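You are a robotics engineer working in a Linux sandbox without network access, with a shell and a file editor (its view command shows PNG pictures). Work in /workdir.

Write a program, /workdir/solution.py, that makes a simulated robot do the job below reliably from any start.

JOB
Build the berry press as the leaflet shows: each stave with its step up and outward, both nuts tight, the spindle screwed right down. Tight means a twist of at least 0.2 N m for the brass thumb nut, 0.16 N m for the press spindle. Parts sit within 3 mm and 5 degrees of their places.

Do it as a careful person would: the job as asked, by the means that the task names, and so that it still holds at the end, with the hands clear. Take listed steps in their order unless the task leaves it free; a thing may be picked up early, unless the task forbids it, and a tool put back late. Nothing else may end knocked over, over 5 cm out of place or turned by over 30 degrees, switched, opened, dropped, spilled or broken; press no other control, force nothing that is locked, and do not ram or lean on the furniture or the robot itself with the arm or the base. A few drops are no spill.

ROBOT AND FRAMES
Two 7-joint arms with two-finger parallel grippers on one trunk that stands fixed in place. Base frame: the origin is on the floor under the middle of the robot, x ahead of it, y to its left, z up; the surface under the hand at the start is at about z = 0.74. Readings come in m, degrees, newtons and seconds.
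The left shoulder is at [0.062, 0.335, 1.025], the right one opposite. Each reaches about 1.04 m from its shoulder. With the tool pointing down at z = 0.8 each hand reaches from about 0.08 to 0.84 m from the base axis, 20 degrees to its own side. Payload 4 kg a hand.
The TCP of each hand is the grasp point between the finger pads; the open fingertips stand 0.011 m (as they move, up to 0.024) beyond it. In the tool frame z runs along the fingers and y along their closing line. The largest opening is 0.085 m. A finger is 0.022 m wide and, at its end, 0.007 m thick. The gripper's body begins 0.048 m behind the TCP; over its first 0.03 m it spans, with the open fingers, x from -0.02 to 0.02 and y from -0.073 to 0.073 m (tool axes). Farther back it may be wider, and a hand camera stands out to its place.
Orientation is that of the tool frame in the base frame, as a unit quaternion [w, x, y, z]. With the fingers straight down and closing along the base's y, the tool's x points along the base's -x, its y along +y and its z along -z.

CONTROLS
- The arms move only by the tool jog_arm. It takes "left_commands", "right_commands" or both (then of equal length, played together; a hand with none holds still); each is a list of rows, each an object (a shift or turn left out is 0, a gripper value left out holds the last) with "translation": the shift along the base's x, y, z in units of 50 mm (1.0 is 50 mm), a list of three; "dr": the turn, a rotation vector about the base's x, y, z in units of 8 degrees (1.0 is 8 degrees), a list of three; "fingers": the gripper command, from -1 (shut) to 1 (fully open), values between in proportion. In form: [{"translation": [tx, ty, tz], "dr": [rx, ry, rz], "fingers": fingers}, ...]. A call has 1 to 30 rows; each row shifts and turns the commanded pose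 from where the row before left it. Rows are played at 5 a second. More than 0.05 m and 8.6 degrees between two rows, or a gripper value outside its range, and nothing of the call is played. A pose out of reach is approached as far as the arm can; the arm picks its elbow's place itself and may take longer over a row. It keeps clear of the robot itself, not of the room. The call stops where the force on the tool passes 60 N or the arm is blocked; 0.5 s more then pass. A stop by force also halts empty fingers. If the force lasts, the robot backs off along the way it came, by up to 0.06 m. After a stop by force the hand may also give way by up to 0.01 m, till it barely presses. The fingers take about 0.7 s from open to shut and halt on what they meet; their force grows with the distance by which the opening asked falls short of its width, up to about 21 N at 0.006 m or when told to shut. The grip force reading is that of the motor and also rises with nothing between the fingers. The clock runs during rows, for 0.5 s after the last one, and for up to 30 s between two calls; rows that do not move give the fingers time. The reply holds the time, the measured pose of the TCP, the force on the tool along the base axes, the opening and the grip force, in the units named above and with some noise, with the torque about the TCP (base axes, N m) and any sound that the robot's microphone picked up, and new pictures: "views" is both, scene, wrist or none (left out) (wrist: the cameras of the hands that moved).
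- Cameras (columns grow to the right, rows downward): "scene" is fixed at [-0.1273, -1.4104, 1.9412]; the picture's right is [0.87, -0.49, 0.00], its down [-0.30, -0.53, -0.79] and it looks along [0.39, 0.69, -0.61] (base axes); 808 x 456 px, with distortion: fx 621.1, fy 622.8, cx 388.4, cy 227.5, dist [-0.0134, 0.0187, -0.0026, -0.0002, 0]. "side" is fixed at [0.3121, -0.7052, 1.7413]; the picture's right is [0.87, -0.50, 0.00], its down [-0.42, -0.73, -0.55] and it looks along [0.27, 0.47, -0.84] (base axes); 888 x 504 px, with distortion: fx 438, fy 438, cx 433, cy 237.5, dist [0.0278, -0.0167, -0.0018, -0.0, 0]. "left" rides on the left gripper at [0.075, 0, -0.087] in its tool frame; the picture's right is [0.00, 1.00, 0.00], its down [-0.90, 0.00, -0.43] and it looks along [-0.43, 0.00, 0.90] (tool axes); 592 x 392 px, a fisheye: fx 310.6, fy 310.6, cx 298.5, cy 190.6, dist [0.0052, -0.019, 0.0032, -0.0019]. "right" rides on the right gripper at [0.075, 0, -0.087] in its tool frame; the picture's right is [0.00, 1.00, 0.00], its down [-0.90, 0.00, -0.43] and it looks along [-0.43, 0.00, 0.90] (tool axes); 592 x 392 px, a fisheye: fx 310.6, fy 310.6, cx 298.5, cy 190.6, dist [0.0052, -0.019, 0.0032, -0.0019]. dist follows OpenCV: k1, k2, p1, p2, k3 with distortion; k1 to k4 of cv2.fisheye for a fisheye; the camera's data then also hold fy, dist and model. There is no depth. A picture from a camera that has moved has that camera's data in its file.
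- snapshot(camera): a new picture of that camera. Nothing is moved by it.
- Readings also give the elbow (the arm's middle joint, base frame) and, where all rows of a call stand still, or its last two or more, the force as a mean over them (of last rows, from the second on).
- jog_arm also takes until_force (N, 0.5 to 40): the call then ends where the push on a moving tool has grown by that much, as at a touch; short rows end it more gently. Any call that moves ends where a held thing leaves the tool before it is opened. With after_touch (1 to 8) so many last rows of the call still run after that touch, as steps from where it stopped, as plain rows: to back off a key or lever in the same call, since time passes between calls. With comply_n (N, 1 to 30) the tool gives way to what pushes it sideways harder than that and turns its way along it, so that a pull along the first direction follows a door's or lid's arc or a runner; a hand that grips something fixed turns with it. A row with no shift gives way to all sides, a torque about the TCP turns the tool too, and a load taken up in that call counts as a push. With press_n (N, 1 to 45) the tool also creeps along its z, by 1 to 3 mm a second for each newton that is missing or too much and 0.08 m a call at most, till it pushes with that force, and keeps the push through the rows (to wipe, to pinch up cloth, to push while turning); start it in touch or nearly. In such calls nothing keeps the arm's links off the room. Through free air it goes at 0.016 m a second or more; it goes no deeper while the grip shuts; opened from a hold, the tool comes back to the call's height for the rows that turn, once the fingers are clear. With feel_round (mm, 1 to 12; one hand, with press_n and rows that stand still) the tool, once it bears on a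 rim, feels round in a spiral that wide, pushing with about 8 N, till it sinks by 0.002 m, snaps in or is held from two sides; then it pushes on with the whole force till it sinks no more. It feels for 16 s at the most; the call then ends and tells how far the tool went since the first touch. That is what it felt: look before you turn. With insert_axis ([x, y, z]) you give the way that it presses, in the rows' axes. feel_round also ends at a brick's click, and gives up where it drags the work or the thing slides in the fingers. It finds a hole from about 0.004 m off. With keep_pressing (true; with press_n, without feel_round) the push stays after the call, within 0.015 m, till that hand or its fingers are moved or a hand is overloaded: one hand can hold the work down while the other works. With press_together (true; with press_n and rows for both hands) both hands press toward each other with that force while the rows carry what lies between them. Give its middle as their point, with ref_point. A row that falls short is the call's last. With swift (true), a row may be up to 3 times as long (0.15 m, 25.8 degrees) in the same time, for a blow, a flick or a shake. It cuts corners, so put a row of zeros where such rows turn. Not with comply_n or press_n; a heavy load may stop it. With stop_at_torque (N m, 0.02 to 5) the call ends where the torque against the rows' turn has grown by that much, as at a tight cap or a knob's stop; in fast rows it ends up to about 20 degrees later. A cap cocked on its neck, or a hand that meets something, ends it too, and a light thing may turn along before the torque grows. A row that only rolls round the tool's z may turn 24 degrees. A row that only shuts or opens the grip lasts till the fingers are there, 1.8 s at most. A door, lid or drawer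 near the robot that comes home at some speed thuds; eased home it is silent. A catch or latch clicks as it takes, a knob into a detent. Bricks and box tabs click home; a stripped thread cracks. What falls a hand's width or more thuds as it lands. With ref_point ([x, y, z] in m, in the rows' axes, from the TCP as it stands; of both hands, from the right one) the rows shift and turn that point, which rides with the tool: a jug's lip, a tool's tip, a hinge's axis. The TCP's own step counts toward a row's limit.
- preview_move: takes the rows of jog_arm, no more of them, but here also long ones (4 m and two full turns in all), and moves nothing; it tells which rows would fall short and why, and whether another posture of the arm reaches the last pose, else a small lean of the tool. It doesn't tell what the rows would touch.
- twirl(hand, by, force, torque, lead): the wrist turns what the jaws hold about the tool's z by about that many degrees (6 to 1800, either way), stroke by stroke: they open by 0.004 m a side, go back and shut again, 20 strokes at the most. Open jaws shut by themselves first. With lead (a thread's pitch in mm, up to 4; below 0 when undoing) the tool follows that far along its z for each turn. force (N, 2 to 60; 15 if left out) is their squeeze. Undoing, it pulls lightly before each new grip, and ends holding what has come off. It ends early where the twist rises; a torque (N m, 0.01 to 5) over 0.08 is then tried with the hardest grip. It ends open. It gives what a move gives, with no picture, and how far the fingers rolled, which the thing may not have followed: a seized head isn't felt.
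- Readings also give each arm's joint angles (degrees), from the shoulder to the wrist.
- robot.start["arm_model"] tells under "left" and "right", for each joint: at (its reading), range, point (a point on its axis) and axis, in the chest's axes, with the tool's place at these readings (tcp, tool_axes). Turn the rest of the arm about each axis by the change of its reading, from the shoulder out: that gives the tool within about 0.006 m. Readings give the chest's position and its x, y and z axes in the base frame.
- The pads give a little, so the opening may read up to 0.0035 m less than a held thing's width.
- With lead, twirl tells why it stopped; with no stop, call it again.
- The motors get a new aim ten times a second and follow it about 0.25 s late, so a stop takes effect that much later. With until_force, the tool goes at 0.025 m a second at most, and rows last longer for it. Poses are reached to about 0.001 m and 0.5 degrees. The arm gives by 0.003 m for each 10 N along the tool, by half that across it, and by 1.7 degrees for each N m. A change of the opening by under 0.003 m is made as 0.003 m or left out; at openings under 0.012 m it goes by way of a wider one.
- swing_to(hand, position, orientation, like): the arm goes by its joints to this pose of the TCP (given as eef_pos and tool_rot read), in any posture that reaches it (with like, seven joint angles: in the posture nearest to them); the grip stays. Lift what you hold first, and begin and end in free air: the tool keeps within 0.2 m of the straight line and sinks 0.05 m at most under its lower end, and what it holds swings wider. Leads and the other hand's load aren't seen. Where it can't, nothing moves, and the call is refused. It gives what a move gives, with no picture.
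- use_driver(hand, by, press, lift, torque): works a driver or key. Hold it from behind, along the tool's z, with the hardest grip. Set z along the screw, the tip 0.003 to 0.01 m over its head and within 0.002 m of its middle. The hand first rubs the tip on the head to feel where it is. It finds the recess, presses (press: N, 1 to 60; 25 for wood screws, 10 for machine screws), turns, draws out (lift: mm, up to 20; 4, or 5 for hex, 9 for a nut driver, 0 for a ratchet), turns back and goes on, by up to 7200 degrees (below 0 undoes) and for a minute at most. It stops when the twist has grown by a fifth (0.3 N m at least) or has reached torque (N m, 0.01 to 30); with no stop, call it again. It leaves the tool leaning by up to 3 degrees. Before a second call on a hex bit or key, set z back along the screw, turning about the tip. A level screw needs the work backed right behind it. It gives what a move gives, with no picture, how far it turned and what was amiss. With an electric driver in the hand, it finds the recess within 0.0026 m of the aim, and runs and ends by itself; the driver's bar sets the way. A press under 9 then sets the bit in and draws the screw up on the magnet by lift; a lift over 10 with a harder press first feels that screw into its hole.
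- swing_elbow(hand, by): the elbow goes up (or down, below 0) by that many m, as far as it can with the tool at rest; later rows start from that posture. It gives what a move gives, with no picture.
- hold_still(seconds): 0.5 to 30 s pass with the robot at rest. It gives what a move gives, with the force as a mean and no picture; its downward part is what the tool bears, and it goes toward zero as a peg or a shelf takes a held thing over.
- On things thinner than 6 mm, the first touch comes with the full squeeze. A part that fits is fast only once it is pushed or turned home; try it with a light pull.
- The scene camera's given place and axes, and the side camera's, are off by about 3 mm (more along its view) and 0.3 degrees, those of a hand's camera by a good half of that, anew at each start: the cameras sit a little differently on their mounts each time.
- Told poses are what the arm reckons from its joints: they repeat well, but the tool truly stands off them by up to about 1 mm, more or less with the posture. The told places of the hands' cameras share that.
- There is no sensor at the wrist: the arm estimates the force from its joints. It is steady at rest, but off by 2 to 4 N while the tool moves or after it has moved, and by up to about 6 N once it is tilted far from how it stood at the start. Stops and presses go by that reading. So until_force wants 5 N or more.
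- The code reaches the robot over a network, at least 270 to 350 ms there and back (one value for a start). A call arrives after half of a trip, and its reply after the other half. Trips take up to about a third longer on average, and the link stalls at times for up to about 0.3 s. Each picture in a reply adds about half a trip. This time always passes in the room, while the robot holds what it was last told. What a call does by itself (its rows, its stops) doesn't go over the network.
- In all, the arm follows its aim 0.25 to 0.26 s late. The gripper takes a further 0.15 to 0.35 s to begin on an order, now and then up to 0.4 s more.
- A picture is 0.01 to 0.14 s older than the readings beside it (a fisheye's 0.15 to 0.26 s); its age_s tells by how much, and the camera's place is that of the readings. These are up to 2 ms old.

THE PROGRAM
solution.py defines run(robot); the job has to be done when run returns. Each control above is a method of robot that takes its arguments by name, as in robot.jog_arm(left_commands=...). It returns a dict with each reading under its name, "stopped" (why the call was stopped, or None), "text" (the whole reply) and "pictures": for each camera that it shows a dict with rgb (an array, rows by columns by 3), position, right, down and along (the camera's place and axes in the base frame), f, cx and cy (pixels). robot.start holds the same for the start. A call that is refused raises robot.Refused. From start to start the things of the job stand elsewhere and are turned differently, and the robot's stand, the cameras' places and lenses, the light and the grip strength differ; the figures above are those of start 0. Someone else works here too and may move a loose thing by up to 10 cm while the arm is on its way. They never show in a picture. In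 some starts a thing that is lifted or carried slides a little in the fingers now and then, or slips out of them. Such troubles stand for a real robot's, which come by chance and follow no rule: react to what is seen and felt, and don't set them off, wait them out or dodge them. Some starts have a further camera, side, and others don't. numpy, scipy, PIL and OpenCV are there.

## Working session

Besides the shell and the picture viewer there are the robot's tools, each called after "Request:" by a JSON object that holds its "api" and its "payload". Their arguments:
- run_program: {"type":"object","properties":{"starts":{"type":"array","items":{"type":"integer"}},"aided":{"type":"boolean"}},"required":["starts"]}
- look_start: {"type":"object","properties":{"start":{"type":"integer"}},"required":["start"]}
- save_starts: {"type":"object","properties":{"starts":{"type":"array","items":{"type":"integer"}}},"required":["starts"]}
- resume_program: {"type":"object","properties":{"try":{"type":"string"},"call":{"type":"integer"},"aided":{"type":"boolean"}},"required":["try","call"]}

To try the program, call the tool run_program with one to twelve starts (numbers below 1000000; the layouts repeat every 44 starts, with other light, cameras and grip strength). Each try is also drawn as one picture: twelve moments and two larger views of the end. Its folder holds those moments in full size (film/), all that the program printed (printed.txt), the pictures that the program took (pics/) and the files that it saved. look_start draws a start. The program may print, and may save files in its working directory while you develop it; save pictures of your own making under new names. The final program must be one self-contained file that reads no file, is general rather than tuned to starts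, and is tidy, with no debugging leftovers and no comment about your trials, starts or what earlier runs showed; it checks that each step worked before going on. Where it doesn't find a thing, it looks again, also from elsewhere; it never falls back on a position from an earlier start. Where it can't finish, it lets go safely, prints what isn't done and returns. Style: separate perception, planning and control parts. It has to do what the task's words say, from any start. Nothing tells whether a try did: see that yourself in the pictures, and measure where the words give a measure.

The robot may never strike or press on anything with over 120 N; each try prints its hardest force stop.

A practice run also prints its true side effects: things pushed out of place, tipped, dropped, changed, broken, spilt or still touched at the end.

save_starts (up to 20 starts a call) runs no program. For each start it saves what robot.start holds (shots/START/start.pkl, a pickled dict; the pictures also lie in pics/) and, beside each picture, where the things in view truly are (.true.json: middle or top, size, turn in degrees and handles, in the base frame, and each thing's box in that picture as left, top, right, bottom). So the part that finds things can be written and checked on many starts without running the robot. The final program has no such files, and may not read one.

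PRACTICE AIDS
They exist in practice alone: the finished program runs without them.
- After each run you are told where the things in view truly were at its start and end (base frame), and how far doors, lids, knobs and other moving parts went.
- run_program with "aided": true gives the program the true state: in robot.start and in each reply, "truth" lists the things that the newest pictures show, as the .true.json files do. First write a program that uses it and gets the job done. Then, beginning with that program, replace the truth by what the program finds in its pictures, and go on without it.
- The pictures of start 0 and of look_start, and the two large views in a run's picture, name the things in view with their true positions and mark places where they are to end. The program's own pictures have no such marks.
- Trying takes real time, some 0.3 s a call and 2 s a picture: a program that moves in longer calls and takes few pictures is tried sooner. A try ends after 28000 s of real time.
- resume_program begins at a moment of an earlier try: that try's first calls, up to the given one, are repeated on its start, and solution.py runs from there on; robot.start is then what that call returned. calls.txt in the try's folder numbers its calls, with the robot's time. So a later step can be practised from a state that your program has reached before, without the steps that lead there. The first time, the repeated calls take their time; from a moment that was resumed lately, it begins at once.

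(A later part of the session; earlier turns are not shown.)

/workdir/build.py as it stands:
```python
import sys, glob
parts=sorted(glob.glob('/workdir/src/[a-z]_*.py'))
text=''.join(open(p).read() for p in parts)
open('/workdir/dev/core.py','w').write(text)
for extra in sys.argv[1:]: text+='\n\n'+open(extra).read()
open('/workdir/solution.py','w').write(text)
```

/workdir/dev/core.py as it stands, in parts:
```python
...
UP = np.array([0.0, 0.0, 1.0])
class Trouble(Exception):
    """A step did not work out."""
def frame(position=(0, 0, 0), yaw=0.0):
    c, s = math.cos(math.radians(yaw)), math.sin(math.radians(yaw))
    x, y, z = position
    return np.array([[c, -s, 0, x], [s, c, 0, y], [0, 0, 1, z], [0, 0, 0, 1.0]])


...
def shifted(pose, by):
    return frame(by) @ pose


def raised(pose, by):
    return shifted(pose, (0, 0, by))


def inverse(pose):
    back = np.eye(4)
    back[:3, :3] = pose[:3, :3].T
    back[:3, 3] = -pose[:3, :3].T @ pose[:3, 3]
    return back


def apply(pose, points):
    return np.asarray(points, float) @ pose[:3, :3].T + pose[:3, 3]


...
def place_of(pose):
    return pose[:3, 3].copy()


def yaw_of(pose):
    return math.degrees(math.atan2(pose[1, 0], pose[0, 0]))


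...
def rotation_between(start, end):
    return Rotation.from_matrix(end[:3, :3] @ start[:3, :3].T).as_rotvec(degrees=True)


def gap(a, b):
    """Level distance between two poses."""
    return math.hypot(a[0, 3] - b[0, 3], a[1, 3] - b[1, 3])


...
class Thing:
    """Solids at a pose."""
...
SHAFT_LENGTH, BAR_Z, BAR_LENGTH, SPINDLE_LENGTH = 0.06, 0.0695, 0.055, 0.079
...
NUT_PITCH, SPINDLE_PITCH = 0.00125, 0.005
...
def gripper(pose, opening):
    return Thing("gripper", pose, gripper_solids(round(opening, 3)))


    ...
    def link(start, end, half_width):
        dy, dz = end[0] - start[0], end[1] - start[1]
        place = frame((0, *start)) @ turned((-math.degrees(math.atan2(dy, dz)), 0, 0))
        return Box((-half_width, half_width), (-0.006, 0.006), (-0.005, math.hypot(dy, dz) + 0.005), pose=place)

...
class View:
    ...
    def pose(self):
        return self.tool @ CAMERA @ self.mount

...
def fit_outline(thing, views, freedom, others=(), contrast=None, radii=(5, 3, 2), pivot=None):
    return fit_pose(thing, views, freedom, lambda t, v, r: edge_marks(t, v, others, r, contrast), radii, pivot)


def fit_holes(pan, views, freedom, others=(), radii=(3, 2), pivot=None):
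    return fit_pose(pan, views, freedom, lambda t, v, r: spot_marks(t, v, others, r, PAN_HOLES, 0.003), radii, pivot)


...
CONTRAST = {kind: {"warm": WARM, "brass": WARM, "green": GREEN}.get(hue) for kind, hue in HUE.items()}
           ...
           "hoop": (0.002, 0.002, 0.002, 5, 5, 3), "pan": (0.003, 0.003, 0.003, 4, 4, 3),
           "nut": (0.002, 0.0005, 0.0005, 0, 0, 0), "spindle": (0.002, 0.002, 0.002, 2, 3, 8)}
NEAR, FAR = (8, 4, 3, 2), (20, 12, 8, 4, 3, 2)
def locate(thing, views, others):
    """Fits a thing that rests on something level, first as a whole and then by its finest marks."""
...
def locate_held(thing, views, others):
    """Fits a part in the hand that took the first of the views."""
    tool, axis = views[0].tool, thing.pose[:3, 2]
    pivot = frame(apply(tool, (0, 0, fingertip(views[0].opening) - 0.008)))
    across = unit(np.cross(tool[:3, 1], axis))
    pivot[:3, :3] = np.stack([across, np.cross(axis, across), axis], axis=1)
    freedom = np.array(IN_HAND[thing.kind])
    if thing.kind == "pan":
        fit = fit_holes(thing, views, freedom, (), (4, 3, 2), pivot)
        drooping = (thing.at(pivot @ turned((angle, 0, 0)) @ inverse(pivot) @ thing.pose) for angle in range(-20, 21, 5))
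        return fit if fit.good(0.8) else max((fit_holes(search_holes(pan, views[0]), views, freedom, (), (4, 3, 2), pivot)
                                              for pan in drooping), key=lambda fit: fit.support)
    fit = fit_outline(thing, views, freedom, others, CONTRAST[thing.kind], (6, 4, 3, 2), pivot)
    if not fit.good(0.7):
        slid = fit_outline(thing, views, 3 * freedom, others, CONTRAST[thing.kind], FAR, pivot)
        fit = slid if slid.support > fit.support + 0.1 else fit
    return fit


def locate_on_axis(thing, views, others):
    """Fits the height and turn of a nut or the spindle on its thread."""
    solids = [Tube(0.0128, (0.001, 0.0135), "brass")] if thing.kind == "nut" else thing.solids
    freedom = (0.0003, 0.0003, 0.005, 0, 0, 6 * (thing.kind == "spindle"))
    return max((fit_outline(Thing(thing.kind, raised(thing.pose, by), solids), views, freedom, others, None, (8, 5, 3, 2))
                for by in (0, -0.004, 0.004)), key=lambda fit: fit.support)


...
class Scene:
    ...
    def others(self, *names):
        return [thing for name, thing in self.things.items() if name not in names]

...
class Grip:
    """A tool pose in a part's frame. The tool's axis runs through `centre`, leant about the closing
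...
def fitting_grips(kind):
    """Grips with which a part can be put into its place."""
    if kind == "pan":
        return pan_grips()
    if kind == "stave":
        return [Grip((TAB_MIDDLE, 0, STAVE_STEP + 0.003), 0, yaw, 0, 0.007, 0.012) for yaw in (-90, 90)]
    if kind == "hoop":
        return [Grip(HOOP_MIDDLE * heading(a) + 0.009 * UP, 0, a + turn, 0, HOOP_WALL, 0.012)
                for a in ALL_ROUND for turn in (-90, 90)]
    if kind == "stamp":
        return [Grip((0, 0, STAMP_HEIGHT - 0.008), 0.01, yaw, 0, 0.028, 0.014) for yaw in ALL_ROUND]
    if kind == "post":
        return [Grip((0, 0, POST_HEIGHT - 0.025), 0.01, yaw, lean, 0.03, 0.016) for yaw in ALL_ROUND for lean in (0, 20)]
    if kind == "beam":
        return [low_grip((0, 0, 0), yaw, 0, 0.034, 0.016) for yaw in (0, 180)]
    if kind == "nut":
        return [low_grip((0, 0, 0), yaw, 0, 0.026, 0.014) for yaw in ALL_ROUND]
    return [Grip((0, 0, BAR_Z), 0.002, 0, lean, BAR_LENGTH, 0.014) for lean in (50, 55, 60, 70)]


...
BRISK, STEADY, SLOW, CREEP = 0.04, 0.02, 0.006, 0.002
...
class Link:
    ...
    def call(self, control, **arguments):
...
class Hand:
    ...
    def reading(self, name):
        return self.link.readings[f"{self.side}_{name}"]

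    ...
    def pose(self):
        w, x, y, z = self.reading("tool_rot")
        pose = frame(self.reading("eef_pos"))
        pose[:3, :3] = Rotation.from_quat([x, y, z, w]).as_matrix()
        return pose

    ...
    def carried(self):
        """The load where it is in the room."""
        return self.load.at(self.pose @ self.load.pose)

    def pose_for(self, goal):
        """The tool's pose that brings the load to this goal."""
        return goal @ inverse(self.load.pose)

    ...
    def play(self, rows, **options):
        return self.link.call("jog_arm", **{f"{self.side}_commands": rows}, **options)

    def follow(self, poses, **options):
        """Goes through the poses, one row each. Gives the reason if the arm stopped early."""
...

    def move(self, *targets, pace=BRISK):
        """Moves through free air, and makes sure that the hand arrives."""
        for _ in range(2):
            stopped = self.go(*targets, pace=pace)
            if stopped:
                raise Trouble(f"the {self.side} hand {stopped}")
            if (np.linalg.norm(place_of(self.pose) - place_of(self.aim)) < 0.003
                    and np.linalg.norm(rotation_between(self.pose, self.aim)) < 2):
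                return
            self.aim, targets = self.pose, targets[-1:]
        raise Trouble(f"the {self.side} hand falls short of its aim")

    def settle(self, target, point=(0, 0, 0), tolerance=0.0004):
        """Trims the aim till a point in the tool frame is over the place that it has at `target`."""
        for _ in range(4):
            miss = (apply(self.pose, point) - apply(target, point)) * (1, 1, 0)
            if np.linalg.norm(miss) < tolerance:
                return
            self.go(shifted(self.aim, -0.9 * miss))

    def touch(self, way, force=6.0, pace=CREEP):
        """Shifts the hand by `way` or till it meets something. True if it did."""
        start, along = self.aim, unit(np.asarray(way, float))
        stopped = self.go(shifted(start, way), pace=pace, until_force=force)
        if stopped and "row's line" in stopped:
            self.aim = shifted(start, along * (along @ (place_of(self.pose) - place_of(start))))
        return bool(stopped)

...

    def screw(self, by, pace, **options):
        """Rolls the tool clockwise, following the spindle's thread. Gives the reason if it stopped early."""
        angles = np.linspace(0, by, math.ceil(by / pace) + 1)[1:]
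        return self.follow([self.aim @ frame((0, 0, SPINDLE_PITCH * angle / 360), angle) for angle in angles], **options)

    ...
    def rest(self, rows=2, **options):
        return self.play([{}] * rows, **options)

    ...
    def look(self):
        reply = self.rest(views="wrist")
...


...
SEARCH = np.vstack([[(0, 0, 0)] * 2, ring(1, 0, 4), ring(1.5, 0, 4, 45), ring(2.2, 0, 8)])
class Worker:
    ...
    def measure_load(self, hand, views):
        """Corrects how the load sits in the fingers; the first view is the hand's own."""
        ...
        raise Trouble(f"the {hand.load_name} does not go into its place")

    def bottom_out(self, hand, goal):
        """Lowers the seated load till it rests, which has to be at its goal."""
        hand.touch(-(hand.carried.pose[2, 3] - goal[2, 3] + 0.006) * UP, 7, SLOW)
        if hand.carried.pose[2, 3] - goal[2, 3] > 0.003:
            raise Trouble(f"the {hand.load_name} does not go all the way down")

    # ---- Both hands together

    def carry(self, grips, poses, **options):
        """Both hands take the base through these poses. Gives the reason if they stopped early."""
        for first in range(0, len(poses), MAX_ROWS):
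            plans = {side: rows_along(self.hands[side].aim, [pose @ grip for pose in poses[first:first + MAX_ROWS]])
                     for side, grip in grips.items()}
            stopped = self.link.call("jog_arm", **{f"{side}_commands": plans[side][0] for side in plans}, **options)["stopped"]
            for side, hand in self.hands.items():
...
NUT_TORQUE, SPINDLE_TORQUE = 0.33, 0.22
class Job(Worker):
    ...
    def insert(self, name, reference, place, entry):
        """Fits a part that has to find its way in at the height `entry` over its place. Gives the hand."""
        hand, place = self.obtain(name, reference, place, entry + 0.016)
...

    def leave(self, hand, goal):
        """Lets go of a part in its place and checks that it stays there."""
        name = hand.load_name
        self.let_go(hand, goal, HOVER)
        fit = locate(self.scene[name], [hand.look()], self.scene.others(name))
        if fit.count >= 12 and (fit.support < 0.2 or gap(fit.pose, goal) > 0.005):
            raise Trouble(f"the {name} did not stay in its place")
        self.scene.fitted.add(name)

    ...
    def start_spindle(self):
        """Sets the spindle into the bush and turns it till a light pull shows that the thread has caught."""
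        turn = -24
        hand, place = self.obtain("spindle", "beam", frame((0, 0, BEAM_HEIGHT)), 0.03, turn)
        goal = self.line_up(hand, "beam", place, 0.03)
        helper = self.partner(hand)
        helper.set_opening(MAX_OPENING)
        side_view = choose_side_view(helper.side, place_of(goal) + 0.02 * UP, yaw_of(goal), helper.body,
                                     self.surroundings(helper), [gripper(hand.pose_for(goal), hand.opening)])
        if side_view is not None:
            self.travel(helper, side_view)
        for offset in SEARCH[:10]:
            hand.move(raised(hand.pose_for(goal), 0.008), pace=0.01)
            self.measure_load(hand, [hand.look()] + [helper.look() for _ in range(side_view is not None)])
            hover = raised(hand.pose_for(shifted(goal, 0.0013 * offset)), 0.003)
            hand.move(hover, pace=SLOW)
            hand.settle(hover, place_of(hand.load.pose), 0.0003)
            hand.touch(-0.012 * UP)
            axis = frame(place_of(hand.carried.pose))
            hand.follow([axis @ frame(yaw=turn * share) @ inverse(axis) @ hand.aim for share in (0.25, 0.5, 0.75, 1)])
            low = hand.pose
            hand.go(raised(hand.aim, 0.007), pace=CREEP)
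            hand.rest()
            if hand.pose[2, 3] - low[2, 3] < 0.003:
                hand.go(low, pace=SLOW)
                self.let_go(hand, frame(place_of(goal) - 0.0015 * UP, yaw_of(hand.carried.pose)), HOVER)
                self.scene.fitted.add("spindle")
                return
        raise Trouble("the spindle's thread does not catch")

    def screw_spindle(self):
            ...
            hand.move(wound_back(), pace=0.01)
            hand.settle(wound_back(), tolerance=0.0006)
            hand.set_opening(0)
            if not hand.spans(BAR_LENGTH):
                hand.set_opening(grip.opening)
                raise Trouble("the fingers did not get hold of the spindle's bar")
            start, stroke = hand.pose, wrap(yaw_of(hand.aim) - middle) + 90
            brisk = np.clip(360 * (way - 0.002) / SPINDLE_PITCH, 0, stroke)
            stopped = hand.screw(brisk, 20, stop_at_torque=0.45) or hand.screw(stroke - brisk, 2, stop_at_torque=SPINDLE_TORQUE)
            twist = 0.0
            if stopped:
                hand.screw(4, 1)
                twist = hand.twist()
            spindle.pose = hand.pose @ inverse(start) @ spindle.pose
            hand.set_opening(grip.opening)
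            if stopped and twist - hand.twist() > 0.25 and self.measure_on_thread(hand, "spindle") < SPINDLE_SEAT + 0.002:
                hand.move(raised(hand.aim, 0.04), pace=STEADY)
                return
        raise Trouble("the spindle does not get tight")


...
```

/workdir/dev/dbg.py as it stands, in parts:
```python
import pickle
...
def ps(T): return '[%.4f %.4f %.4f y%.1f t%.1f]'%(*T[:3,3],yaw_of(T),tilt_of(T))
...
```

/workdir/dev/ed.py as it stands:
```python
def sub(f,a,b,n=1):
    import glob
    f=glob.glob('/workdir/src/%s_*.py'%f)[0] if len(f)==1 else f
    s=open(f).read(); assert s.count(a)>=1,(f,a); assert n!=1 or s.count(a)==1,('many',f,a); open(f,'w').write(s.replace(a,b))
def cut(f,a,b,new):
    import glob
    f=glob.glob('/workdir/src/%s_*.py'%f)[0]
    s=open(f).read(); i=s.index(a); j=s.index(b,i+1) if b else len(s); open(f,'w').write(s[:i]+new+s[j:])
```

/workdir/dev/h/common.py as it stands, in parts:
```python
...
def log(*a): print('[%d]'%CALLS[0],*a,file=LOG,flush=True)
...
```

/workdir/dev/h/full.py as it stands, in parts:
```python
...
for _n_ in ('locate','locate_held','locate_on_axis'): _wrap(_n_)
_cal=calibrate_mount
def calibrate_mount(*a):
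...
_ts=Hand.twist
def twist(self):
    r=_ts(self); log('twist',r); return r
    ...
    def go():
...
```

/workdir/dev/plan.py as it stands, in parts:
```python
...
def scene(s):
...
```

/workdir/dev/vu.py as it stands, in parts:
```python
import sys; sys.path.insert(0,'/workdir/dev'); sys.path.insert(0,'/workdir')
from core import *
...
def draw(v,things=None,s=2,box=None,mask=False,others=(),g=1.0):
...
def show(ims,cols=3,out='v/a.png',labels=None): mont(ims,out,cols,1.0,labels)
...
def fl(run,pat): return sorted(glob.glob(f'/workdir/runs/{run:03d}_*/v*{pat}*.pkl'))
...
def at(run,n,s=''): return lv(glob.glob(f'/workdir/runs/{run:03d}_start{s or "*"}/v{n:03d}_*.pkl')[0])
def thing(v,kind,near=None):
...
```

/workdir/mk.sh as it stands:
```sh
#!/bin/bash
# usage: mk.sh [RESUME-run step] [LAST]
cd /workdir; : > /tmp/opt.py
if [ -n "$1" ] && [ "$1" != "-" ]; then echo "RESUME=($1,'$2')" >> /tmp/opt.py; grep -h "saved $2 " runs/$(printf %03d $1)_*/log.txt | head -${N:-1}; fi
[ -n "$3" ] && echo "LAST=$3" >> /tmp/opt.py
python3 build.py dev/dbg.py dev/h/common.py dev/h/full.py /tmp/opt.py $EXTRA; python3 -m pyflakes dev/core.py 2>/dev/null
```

```bash
cd /workdir/dev; cat > /tmp/e.py <<'E'
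import sys; sys.path.insert(0,'/workdir/dev')
from ed import *
# control
cut('f','    def move(self, *targets','    def touch(','''    def move(self, *targets, pace=BRISK):
        """Moves through free air, and makes sure that the hand arrives."""
        for _ in range(2):
            start = self.aim
            stopped = self.go(*targets, pace=pace)
            if stopped:
                raise Trouble(f"the {self.side} hand {stopped}")
            miss = place_of(self.pose) - place_of(self.aim)
            if np.linalg.norm(miss) < 0.0035 and np.linalg.norm(rotation_between(self.pose, self.aim)) < 2:
                self.aim = shifted(self.aim, miss * 0.5 * (gap(start, self.aim) > 0.1))
                return
            self.aim, targets = self.pose, targets[-1:]
        raise Trouble(f"the {self.side} hand falls short of its aim")

    def settle(self, target, point=(0, 0, 0), tolerance=0.0004):
        """Trims the aim till a point in the tool frame is at the place that it has at `target`."""
        for _ in range(4):
            miss = apply(self.pose, point) - apply(target, point)
            if np.linalg.norm(miss * (1, 1, 0.4)) < tolerance:
                return
            self.go(shifted(self.aim, -miss * (0.9, 0.9, 0.6)))

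''')
cut('f','    def screw(self','    def twist(','''    def roll(self, by, pace, pitch=0.0, **options):
        """Rolls the tool clockwise, following a thread of this pitch. Gives the reason if it stopped early."""
        angles = np.linspace(0, by, math.ceil(abs(by) / pace) + 1)[1:]
        return self.follow([self.aim @ frame((0, 0, pitch * angle / 360), angle) for angle in angles], **options)

    def twirl(self, by, pitch, torque):
        """Screws a nut on, stroke by stroke, and unwinds the open hand. True if the twist has risen to the torque."""
        reply = self.link.call("twirl", hand=self.side, by=float(by), lead=1000 * pitch, torque=torque)
        self.aim = self.pose
        self.roll(self.reading("joint angles")[6] * (-1 if self.side == "left" else 1), 20)
        return "torque" in (reply["stopped"] or "")

''')
sub('h','''hand.screw(brisk, 20, stop_at_torque=0.45) or hand.screw(stroke - brisk, 2, stop_at_torque=SPINDLE_TORQUE)''',
'''(hand.roll(brisk, 20, SPINDLE_PITCH, stop_at_torque=0.45)
                       or hand.roll(stroke - brisk, 2, SPINDLE_PITCH, stop_at_torque=SPINDLE_TORQUE))''')
sub('h','hand.screw(4, 1)','hand.roll(4, 1)')
# bottom out
cut('g','    def bottom_out(','    # ---- Both hands','''    def bottom_out(self, hand, goal):
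        """Lowers the seated load till it rests, which has to be at its goal."""
        for force, pace in ((8, SLOW), (9, CREEP), (13, CREEP)):
            hand.touch(-(hand.carried.pose[2, 3] - goal[2, 3] + 0.006) * UP, force, pace)
            if hand.carried.pose[2, 3] - goal[2, 3] < 0.003:
                return
        raise Trouble(f"the {hand.load_name} does not go all the way down")

''')
# in place
sub('d','''def locate_on_axis(''','''def presence(thing, views, others):
    """How well the views show a part at its place in the press, where it has little play."""
    if thing.kind == "pan":
        return fit_holes(thing, views, (0.002, 0.002, 0, 0, 0, 2), others, (4, 3, 2)).support
    return np.mean([fit_outline(thing, views, (0.0007, 0.0007, 0.001, 1.5, 1.5, 1.5), others, contrast, (4, 3, 2)).support
                    for contrast in (None, CONTRAST[thing.kind])])


def locate_on_axis(''')
sub('h','''        fit = locate(self.scene[name], [hand.look()], self.scene.others(name))
        if fit.count >= 12 and (fit.support < 0.2 or gap(fit.pose, goal) > 0.005):
''','''        if presence(self.scene[name], [hand.look()], self.scene.others(name)) < 0.25:
''')
# spindle
sub('e','''    return [Grip((0, 0, BAR_Z), 0.002, 0, lean, BAR_LENGTH, 0.014) for lean in (50, 55, 60, 70)]''',
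'''    return [Grip((0, 0, 0.036), 0.006, yaw, sign * lean, 0.012, 0.012)
            for yaw, sign in ((0, 1), (180, -1)) for lean in (45, 52, 60, 70)]''')
sub('h','''            hand.rest()
            if hand.pose[2, 3] - low[2, 3] < 0.003:
                hand.go(low, pace=SLOW)
''','''            hand.rest()
            if hand.pose[2, 3] - low[2, 3] > 0.003:
                self.measure_load(hand, looks())
            if hand.carried.pose[2, 3] < goal[2, 3] + 0.001:
                hand.go(raised(hand.aim, -0.007), pace=SLOW, until_force=15)
''')
sub('h','''        for offset in SEARCH[:10]:
            hand.move(raised(hand.pose_for(goal), 0.008), pace=0.01)
            self.measure_load(hand, [hand.look()] + [helper.look() for _ in range(side_view is not None)])
''','''
        def looks():
            return [hand.look(), *([helper.look()] if side_view is not None else [])]

        for offset in SEARCH[:10]:
            hand.move(raised(hand.pose_for(goal), 0.008), pace=0.01)
            self.measure_load(hand, looks())
''')
sub('/workdir/dev/h/full.py',"_cal=calibrate_mount","""_pr=presence
def presence(t,*a):
    r=_pr(t,*a); log('presence',t.kind,'%.2f'%r); return r
_cal=calibrate_mount""")
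E
python3 /tmp/e.py; cd ..; ./mk.sh 45 22
```

```text
[911] saved 22 clock 2172.3 real 1008
```

Request:
{"api": "resume_program", "payload": {"try": "045_start0", "call": 911}}

```text
start 0: the program ran to its end; ended at 2472 s after 131 calls; force stops 0; side effects: none; picture: runs/048_start0/film.png
truly, at the start (base frame, m): press base middle [0.694, -0.103, 0.836], turned -90.0 degrees; juice pan middle [0.614, 0.151, 0.755], turned -87.0 degrees; basket stave middle [0.602, -0.279, 0.792], turned -90.0 degrees; basket stave middle [0.602, -0.321, 0.792], turned -90.0 degrees; basket stave middle [0.602, -0.363, 0.792], turned -90.0 degrees; basket stave middle [0.602, -0.405, 0.792], turned -90.0 degrees; basket stave middle [0.602, -0.447, 0.792], turned -90.0 degrees; basket stave middle [0.654, -0.279, 0.792], turned -90.0 degrees; basket stave middle [0.654, -0.321, 0.792], turned -90.0 degrees; basket stave middle [0.654, -0.363, 0.792], turned -90.0 degrees; basket stave middle [0.654, -0.405, 0.792], turned -90.0 degrees; basket stave middle [0.654, -0.447, 0.792], turned -90.0 degrees; green hoop middle [0.887, 0.249, 0.748], turned -174.0 degrees; press stamp middle [0.466, 0.092, 0.788], turned 159.0 degrees; press post middle [0.462, -0.045, 0.802], turned -164.0 degrees; press post middle [0.452, 0.262, 0.802], turned 46.0 degrees
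truly, at the end (base frame, m): press base middle [0.47, -0.019, 0.836], turned -90.0 degrees; juice pan middle [0.455, -0.019, 0.783], turned -90.0 degrees; basket stave middle [0.515, -0.019, 0.819], turned 90.0 degrees; basket stave middle [0.484, -0.061, 0.819], turned 18.0 degrees; basket stave middle [0.506, -0.045, 0.819], turned 54.0 degrees; basket stave middle [0.506, 0.006, 0.819], turned 126.0 degrees; basket stave middle [0.485, 0.022, 0.819], turned 162.0 degrees; basket stave middle [0.427, -0.02, 0.819], turned -90.0 degrees; basket stave middle [0.458, 0.023, 0.819], turned -162.0 degrees; basket stave middle [0.436, 0.007, 0.819], turned -126.0 degrees; basket stave middle [0.435, -0.045, 0.819], turned -54.0 degrees; basket stave middle [0.457, -0.061, 0.819], turned -18.0 degrees; green hoop middle [0.471, -0.019, 0.855], turned 99.0 degrees; press stamp middle [0.471, -0.018, 0.838], turned 158.0 degrees; press post middle [0.47, -0.119, 0.83], turned -162.0 degrees; press post middle [0.47, 0.08, 0.83], turned 16.0 degrees
The press is built.
```

```bash
cd /workdir; head -90 runs/048_start0/log.txt | cut -c1-210
```

```text
[911] == step 23 starting the spindle
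[917] locate beam 2 [0.1 0.1 0. ][ 0.  0. -0.] 0.66 533 <measure
[920] locate spindle 1 [ 0.1 -2.2  2. ][-1.8  0.   0.1] 0.54 173 <measure
[924] touch [  4.4  -4.5 -21.1] False went -21.1 [0.5134 -0.5836 0.7694 y-45.5 t163.0] [ 1.8 -1.7 -0.6]
[924] grip spindle right [0.5142 -0.5848 0.7691 y-45.8 t163.3] lean17
[925] opening 0.0118
[927] locate_held spindle 1 [1.2 0.5 0.3][ 0.7 -1.3 -5.5] 0.50 70 <measure_load
[929] locate_held spindle 1 [ 4.9  0.5 -0.5][ 0.1 -5.7  6.5] 0.76 71 <measure_load
[929] locate beam 1 [-0.2  0.5  0. ][0.  0.  0.1] 0.40 303 <line_up
[934] locate_held spindle 2 [-6.5 -1.4  0.6][-2.3  6.2 -8.2] 0.68 239 <measure_load
[936] touch [ -0.  -0. -12.] True went -4.7 [0.4709 -0.0192 0.9122 y120.6 t0.8] [0.  2.1 2.6]
[942] saved 23 clock 2231.8 real 541
[942] == step 24 screwing the spindle down
[947] locate_on_axis spindle 1 [-0.1 -0.2 -0.5][ 0.   0.  -4.4] 0.85 182 <measure_on_thread
[955] locate_on_axis spindle 1 [-0.2 -0.1 -0.8][0.  0.  0.7] 0.67 219 <measure_on_thread
[964] locate_on_axis spindle 1 [ 0.1 -0.1 -0.1][-0.  -0.  -0.2] 0.67 220 <measure_on_thread
[972] locate_on_axis spindle 1 [-0.  -0.3 -0. ][-0.  -0.  -0.5] 0.67 221 <measure_on_thread
[978] locate_on_axis spindle 1 [ 0.1 -0.   0.7][ 0.  -0.   0.4] 0.67 225 <measure_on_thread
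[984] locate_on_axis spindle 1 [ 0.1  0.2 -1.2][-0.  -0.  -0.1] 0.63 219 <measure_on_thread
[990] locate_on_axis spindle 1 [0.3 0.3 1.1][-0.   0.  -0.3] 0.63 227 <measure_on_thread
[996] locate_on_axis spindle 1 [ 0.   0.3 -1.4][0.  0.  0.4] 0.64 221 <measure_on_thread
[1002] locate_on_axis spindle 1 [0.2 0.2 1.6][0.  0.  0.3] 0.68 226 <measure_on_thread
[1008] locate_on_axis spindle 1 [ 0.   0.3 -1.6][-0.  -0.  -0.7] 0.66 218 <measure_on_thread
[1012] STOP jog_arm stopped in row 5 (right hand): the torque grew by the amount asked; the commanded pose is now the measured one
[1014] twist -0.04
[1016] twist -0.06
[1017] locate_on_axis spindle 1 [0.2 0.1 0.9][-0.   0.  -0.4] 0.66 223 <measure_on_thread
[1025] locate_on_axis spindle 1 [0.  0.3 0.6][-0.   0.   1.1] 0.68 224 <measure_on_thread
[1032] STOP jog_arm stopped in row 3 (right hand): the torque grew by the amount asked; the commanded pose is now the measured one
[1034] twist 0.15
[1036] twist -0.21
[1037] locate_on_axis spindle 1 [-0.   0.5 -1.7][-0.   0.  -0.4] 0.64 219 <measure_on_thread
[1038] saved 24 clock 2457.4 real 655
```

View /workdir/runs/048_start0/film.png

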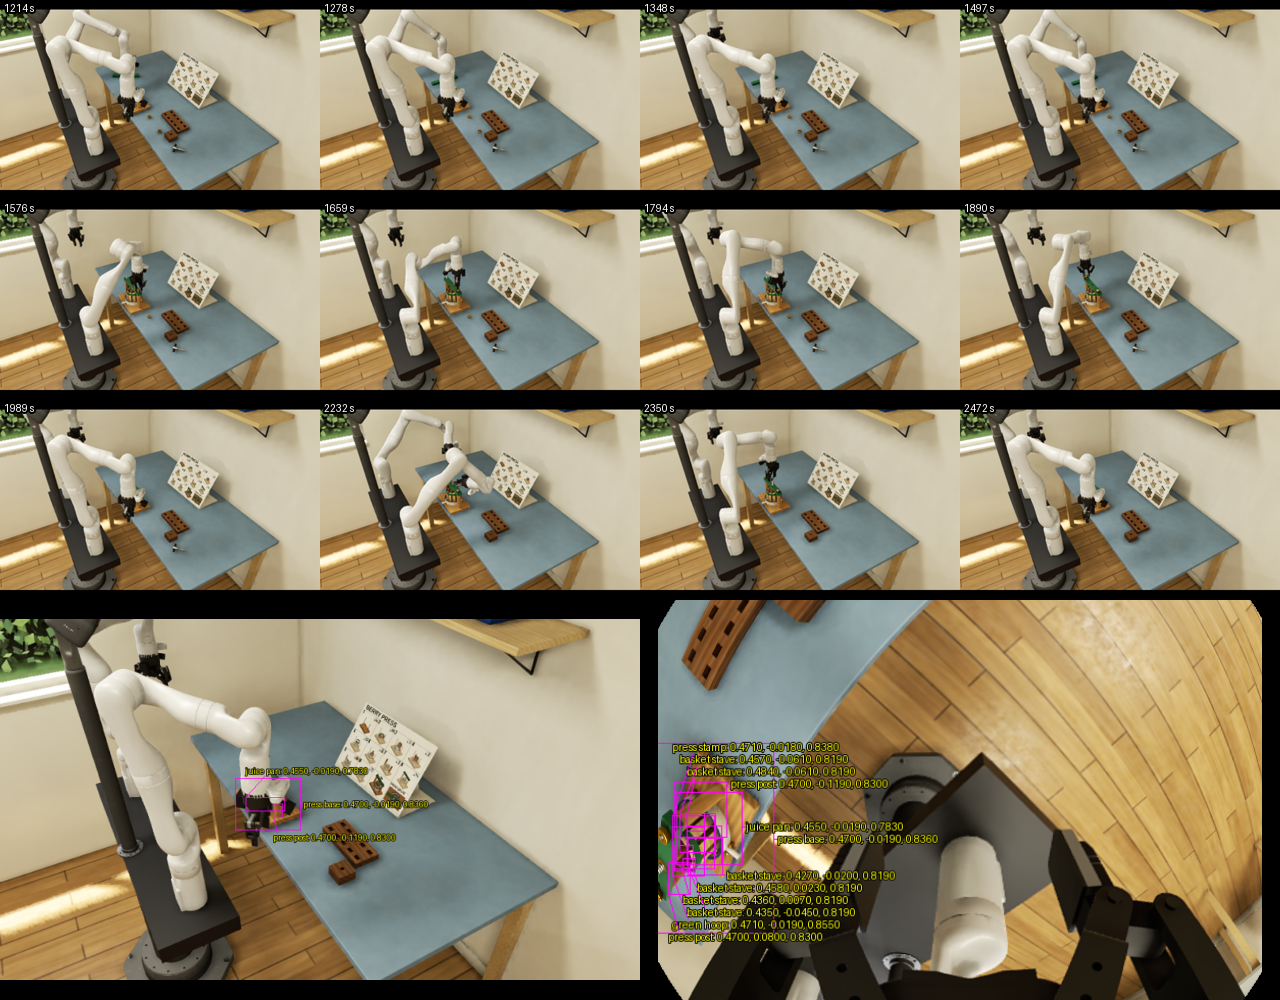

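```bash
cd /workdir/dev; cat > /tmp/a.py <<'E'
import sys; sys.path.insert(0,'/workdir/dev')
from vu import *
ims=[]
cs=sorted(int(os.path.basename(f)[1:].split('_')[0]) for f in fl(48,''))
print(cs)
for c in (920,927,929,933,934,947,1017,1025,1037):
    v=at(48,c); print(c,ps(v.tool),v.opening,[ps(t.pose) for t in v.things if t.kind=='spindle'])
    ims.append(draw(v,[t for t in v.things if t.kind in('spindle','beam')],s=1))
show(ims,3)
E
python3 /tmp/a.py
```

```text
[915, 917, 920, 927, 929, 933, 934, 947, 955, 964, 972, 978, 984, 990, 996, 1002, 1008, 1017, 1025, 1037]
920 [0.5043 -0.5754 0.8174 y-47.3 t163.0] 0.0236 ['[0.5431 -0.6177 0.7460 y132.4 t86.7]']
927 [0.5133 -0.5837 0.7994 y-45.3 t162.9] 0.0118 ['[0.5436 -0.6145 0.7764 y136.9 t87.1]']
929 [0.4818 -0.0349 0.9891 y-51.8 t111.7] 0.0118 ['[0.4698 -0.0181 0.9443 y120.5 t0.4]']
933 [0.4803 -0.0378 0.9691 y-58.2 t116.9] 0.0118 ['[0.4699 -0.0191 0.9216 y120.8 t0.4]']
934 [0.5090 0.1053 1.0246 y-25.4 t125.0] 0.0851 ['[0.4699 -0.0191 0.9218 y120.6 t0.4]']
947 [0.4708 -0.0178 1.0288 y97.1 t179.9] 0.0703 ['[0.4699 -0.0188 0.9125 y96.7 t0.0]']
1017 [0.4698 -0.0192 0.9700 y114.6 t179.9] 0.0699 ['[0.4693 -0.0187 0.8886 y-65.2 t0.2]']
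1025 [0.4703 -0.0195 0.9681 y-52.4 t179.7] 0.0703 ['[0.4709 -0.0193 0.8871 y127.4 t0.3]']
1037 [0.4703 -0.0196 0.9684 y123.1 t179.9] 0.0703 ['[0.4709 -0.0194 0.8876 y123.8 t0.0]']
```

View /workdir/v/a.png

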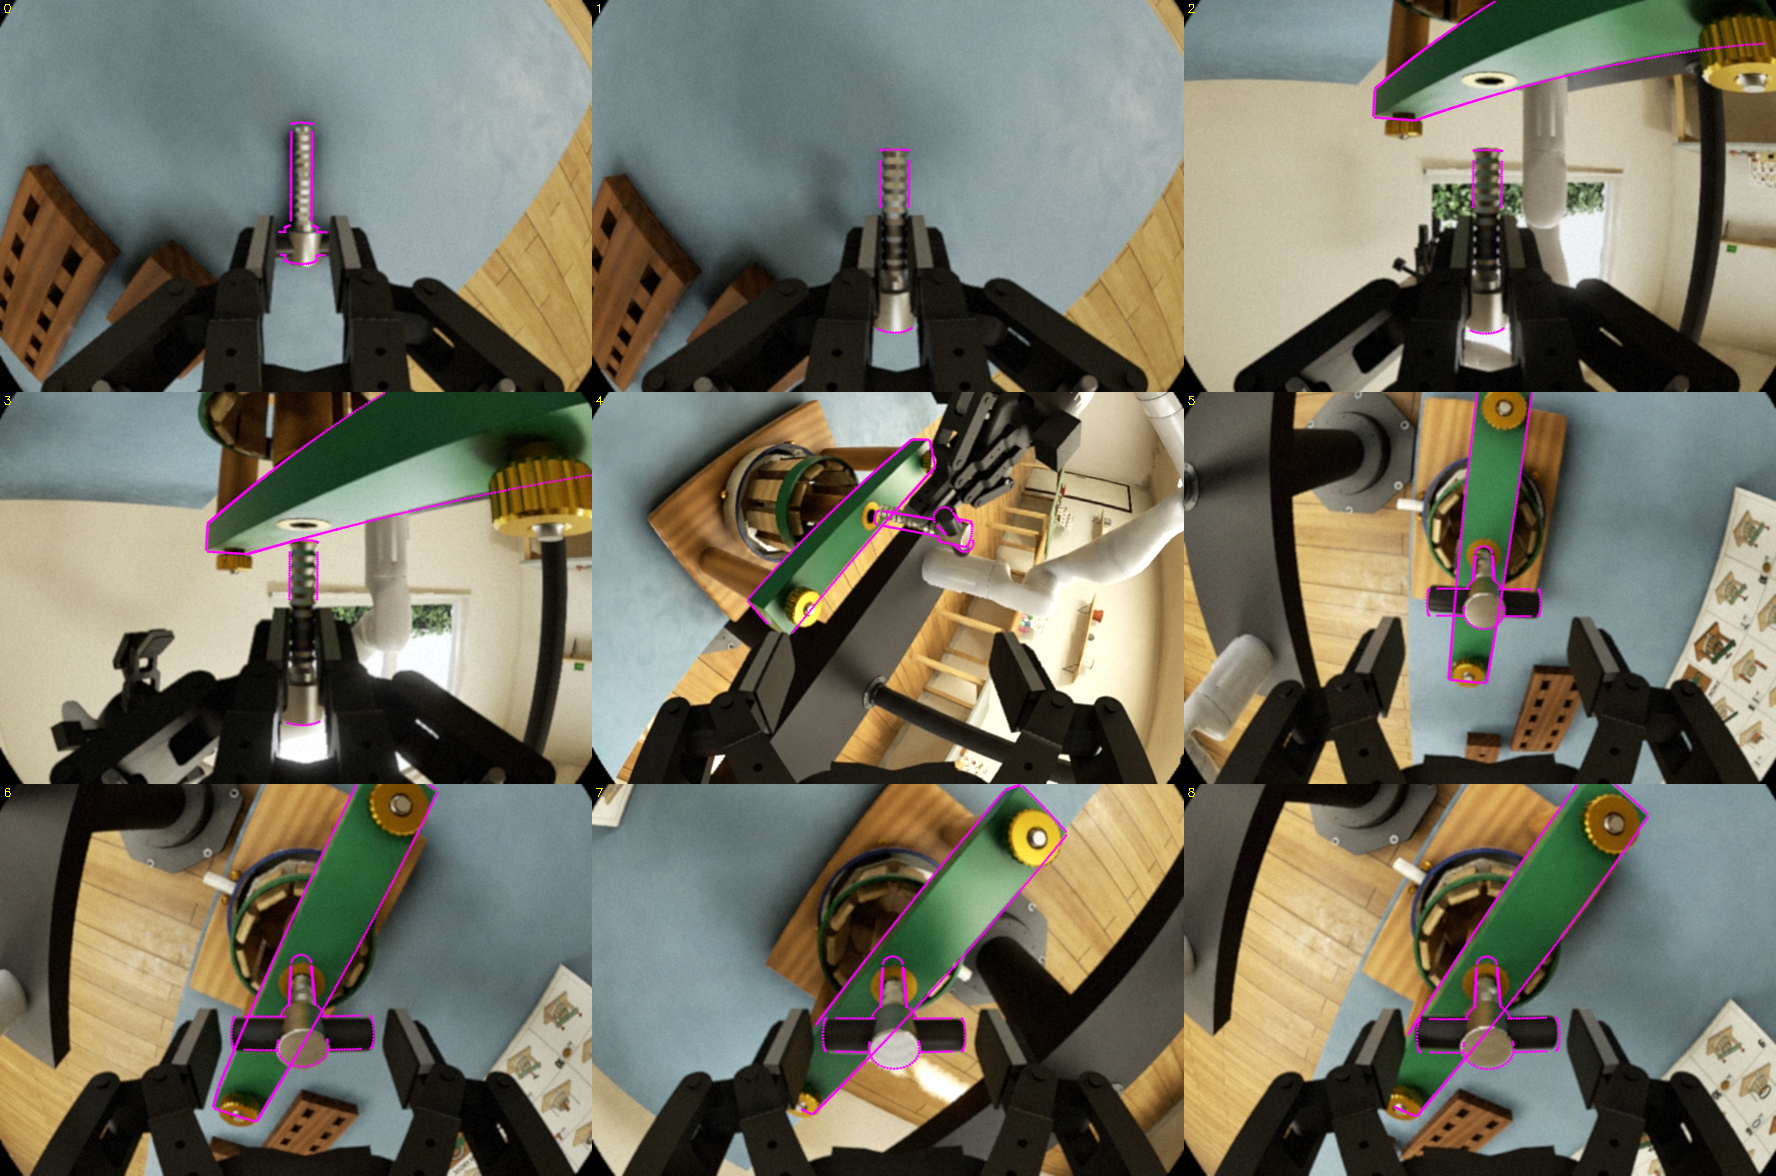

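```bash
cd /workdir/dev; cat > /tmp/e.py <<'E'
import sys; sys.path.insert(0,'/workdir/dev')
from ed import *
sub('d','''"spindle": (0.002, 0.002, 0.002, 2, 3, 8)}''','''"spindle": (0.002, 0.001, 0.002, 1.5, 3, 8)}''')
sub('d','''    fit = fit_outline(thing, views, freedom, others, CONTRAST[thing.kind], (6, 4, 3, 2), pivot)
''','''    if len(views) > 1:
        others = [*others, Thing("gripper", tool, gripper(tool, views[0].opening).solids[:9])]
    elif thing.kind == "spindle":
        freedom *= (0.1, 0.2, 1, 0.1, 0.05, 0)
    fit = fit_outline(thing, views, freedom, others, CONTRAST[thing.kind], (6, 4, 3, 2), pivot)
''')
sub('h','''            spindle.pose = hand.pose @ inverse(start) @ spindle.pose
''','''            rolled = (yaw_of(start) - yaw_of(hand.pose) + 20) % 360 - 20
            spindle.pose = spindle.pose @ frame((0, 0, -SPINDLE_PITCH * rolled / 360), -rolled)
''')
E
python3 /tmp/e.py; cd ..; ./mk.sh
```

```text
(no output)
```

Request:
{"api": "run_program", "payload": {"starts": [1,2,3]}}

```text
start 1: the program ran to its end; ended at 1984 s after 923 calls; force stops 0; side effects: none; picture: runs/049_start1/film.png
truly, at the start (base frame, m): press base middle [0.6, 0.015, 0.836], turned -91.0 degrees; juice pan middle [0.574, 0.225, 0.755], turned -90.0 degrees; basket stave middle [0.558, -0.251, 0.792], turned -90.0 degrees; basket stave middle [0.558, -0.293, 0.792], turned -90.0 degrees; basket stave middle [0.558, -0.335, 0.792], turned -90.0 degrees; basket stave middle [0.558, -0.377, 0.792], turned -90.0 degrees; basket stave middle [0.558, -0.419, 0.792], turned -90.0 degrees; basket stave middle [0.61, -0.251, 0.792], turned -90.0 degrees; basket stave middle [0.61, -0.293, 0.792], turned -90.0 degrees; basket stave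 middle [0.61, -0.335, 0.792], turned -90.0 degrees; basket stave middle [0.61, -0.377, 0.792], turned -90.0 degrees; basket stave middle [0.61, -0.419, 0.792], turned -90.0 degrees; green hoop middle [0.561, 0.377, 0.748], turned -157.0 degrees; press stamp middle [0.429, 0.306, 0.788], turned -1.0 degrees; press post middle [0.338, 0.405, 0.802], turned -90.0 degrees; press post middle [0.382, 0.177, 0.802], turned -108.0 degrees
truly, at the end (base frame, m): press base middle [0.45, 0.0, 0.836], turned -91.0 degrees; juice pan middle [0.433, 0.001, 0.783], turned -90.0 degrees; basket stave middle [0.485, 0.026, 0.819], turned 126.0 degrees; basket stave middle [0.485, -0.025, 0.819], turned 54.0 degrees; basket stave middle [0.464, -0.041, 0.819], turned 18.0 degrees; basket stave middle [0.494, 0.001, 0.819], turned 90.0 degrees; basket stave middle [0.463, 0.042, 0.819], turned 162.0 degrees; basket stave middle [0.414, -0.025, 0.819], turned -54.0 degrees; basket stave middle [0.414, 0.027, 0.819], turned -126.0 degrees; basket stave middle [0.436, 0.043, 0.819], turned -162.0 degrees; basket stave middle [0.405, 0.001, 0.819], turned -90.0 degrees; basket stave middle [0.435, -0.041, 0.819], turned -18.0 degrees; green hoop middle [0.45, 0.001, 0.855], turned 172.0 degrees; press stamp middle [0.45, 0.001, 0.838], turned -36.0 degrees; press post middle [0.449, -0.1, 0.83], turned -154.0 degrees; press post middle [0.452, 0.1, 0.83], turned -145.0 degrees
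Trouble: the beam does not go all the way down.
Trouble: the base is not seen where it was.
Trouble: the base is not seen where it was.
Trouble: the base is not seen where it was.
Trouble: the base is not seen where it was.
Trouble: the base is not seen where it was.
Giving up, as it failed 5 times. Not done: starting nut 2, tightening nut 2, starting the spindle, screwing the spindle down.

start 2: the program ran to its end; ended at 2446 s after 1008 calls; force stops 0; side effects: none; picture: runs/049_start2/film.png
truly, at the start (base frame, m): press base middle [0.616, 0.005, 0.836], turned -95.0 degrees; juice pan middle [0.658, 0.254, 0.755], turned -78.0 degrees; basket stave middle [0.571, -0.181, 0.792], turned -88.0 degrees; basket stave middle [0.573, -0.223, 0.792], turned -88.0 degrees; basket stave middle [0.575, -0.264, 0.792], turned -88.0 degrees; basket stave middle [0.576, -0.306, 0.792], turned -88.0 degrees; basket stave middle [0.578, -0.348, 0.792], turned -88.0 degrees; basket stave middle [0.623, -0.178, 0.792], turned -88.0 degrees; basket stave middle [0.625, -0.22, 0.792], turned -88.0 degrees; basket stave middle [0.627, -0.262, 0.792], turned -88.0 degrees; basket stave middle [0.628, -0.304, 0.792], turned -88.0 degrees; basket stave middle [0.63, -0.346, 0.792], turned -88.0 degrees; green hoop middle [0.7, 0.45, 0.748], turned -144.0 degrees; press stamp middle [0.45, 0.348, 0.788], turned -135.0 degrees; press post middle [0.452, 0.49, 0.802], turned 146.0 degrees; press post middle [0.598, 0.475, 0.802], turned -95.0 degrees
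truly, at the end (base frame, m): press base middle [0.45, 0.041, 0.836], turned -80.0 degrees; juice pan middle [0.434, 0.037, 0.783], turned -78.0 degrees; basket stave middle [0.455, 0.084, 0.819], turned 174.0 degrees; basket stave middle [0.48, 0.073, 0.819], turned 137.0 degrees; basket stave middle [0.493, 0.049, 0.819], turned 102.0 degrees; basket stave middle [0.472, 0.002, 0.819], turned 30.0 degrees; basket stave middle [0.49, 0.023, 0.819], turned 66.0 degrees; basket stave middle [0.445, -0.004, 0.819], turned -5.0 degrees; basket stave middle [0.421, 0.007, 0.819], turned -42.0 degrees; basket stave middle [0.407, 0.031, 0.819], turned -78.0 degrees; basket stave middle [0.428, 0.078, 0.819], turned -150.0 degrees; basket stave middle [0.41, 0.058, 0.819], turned -114.0 degrees; green hoop middle [0.45, 0.04, 0.855], turned 165.0 degrees; press stamp middle [0.449, 0.041, 0.838], turned 179.0 degrees; press post middle [0.468, -0.058, 0.83], turned 63.0 degrees; press post middle [0.432, 0.139, 0.83], turned -124.0 degrees
Trouble: the beam is not seen where it was.
Trouble: the hoop is not seen where it was.
Trouble: the hoop is not seen where it was.
Trouble: the right hand stopped in row 3 (right hand): the held thing left the tool; the commanded pose is now the measured one.
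Trouble: the left hand stopped in row 3 (left hand): the held thing left the tool; the commanded pose is now the measured one.
Trouble: the right hand stopped in row 5 (right hand): the held thing left the tool; the commanded pose is now the measured one.
Trouble: the right hand stopped in row 3 (right hand): the held thing left the tool; the commanded pose is now the measured one.
The press is built.

start 3: the program ran to its end; ended at 3506 s after 1426 calls; force stops 0; side effects: none; picture: runs/049_start3/film.png
truly, at the start (base frame, m): press base middle [0.681, -0.037, 0.836], turned -89.0 degrees; juice pan middle [0.691, 0.207, 0.755], turned -94.0 degrees; basket stave middle [0.727, -0.24, 0.792], turned -120.0 degrees; basket stave middle [0.705, -0.276, 0.792], turned -120.0 degrees; basket stave middle [0.684, -0.313, 0.792], turned -120.0 degrees; basket stave middle [0.663, -0.349, 0.792], turned -120.0 degrees; basket stave middle [0.642, -0.385, 0.792], turned -120.0 degrees; basket stave middle [0.772, -0.267, 0.792], turned -120.0 degrees; basket stave middle [0.75, -0.303, 0.792], turned -120.0 degrees; basket stave middle [0.729, -0.339, 0.792], turned -120.0 degrees; basket stave middle [0.708, -0.375, 0.792], turned -120.0 degrees; basket stave middle [0.686, -0.411, 0.792], turned -120.0 degrees; green hoop middle [0.738, 0.393, 0.748], turned -81.0 degrees; press stamp middle [0.455, 0.146, 0.788], turned 3.0 degrees; press post middle [0.499, 0.349, 0.802], turned 20.0 degrees; press post middle [0.563, 0.166, 0.802], turned 78.0 degrees
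truly, at the end (base frame, m): press base middle [0.481, 0.001, 0.836], turned -89.0 degrees; juice pan middle [0.465, 0.002, 0.783], turned -88.0 degrees; basket stave middle [0.437, 0.001, 0.819], turned -88.0 degrees; basket stave middle [0.493, 0.044, 0.819], turned 164.0 degrees; basket stave middle [0.525, 0.004, 0.819], turned 92.0 degrees; basket stave middle [0.517, -0.022, 0.819], turned 56.0 degrees; basket stave middle [0.496, -0.039, 0.819], turned 20.0 degrees; basket stave middle [0.469, -0.04, 0.819], turned -16.0 degrees; basket stave middle [0.446, -0.024, 0.819], turned -52.0 degrees; basket stave middle [0.445, 0.027, 0.819], turned -124.0 degrees; basket stave middle [0.466, 0.044, 0.819], turned -160.0 degrees; basket stave middle [0.516, 0.029, 0.819], turned 128.0 degrees; green hoop middle [0.481, 0.001, 0.855], turned -81.0 degrees; press stamp middle [0.481, 0.004, 0.838], turned -3.0 degrees; press post middle [0.482, -0.1, 0.83], turned -70.0 degrees; press post middle [0.48, 0.101, 0.83], turned 38.0 degrees
Trouble: the post 1 does not go all the way down.
Trouble: the post 1 does not go all the way down.
Trouble: the nut 1 is not seen in the fingers.
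Trouble: the nut 1 does not get tight.
Trouble: the nut 1 does not get tight.
Trouble: the nut 2 does not get tight.
The press is built.
```

```bash
cd /workdir; cat > dev/rep.sh <<'E'
#!/bin/bash
for r in "$@"; do d=$(ls -d /workdir/runs/$(printf %03d $r)_*); echo "#### $d"; grep -E "TROUBLE|STOP|SOUND|MISSING \['|Error" $d/log.txt | grep -v "twirl the twist\|torque grew" | cut -c1-${W:-190} | head -${N:-25}; grep saved $d/log.txt | tail -1; done
E
chmod +x dev/rep.sh; dev/rep.sh 49 50 51
```

```text
#### /workdir/runs/049_start1
/workdir/runs/049_start2
/workdir/runs/049_start3
/workdir/runs/049_start3/log.txt:[636] TROUBLE the post 1 does not go all the way down < persist go fit_post insert bottom_out
/workdir/runs/049_start3/log.txt:[691] TROUBLE the post 1 does not go all the way down < persist go fit_post insert bottom_out
/workdir/runs/049_start3/log.txt:[820] TROUBLE the nut 1 is not seen in the fingers < persist go start_nut line_up measure_load
/workdir/runs/049_start3/log.txt:[824] TROUBLE the nut 1 is not seen in the fingers < persist clear_hands withdraw put_away measure_load
/workdir/runs/049_start3/log.txt:[983] TROUBLE the nut 1 does not get tight < <module> run persist go tighten_nut
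/workdir/runs/049_start3/log.txt:[1117] TROUBLE the nut 1 does not get tight < <module> run persist go tighten_nut
/workdir/runs/049_start3/log.txt:[1273] TROUBLE the nut 2 does not get tight < <module> run persist go tighten_nut
/workdir/runs/049_start3/log.txt:[1422] saved 24 clock 3492.6 real 1745
#### 
#### grep: /workdir/runs/049_start1: Is a directory
grep: /workdir/runs/049_start2: Is a directory
grep: /workdir/runs/049_start1: Is a directory
grep: /workdir/runs/049_start2: Is a directory
ls: cannot access '/workdir/runs/050_*': No such file or directory
grep: /log.txt: No such file or directory
grep: /log.txt: No such file or directory
ls: cannot access '/workdir/runs/051_*': No such file or directory
grep: /log.txt: No such file or directory
grep: /log.txt: No such file or directory
```

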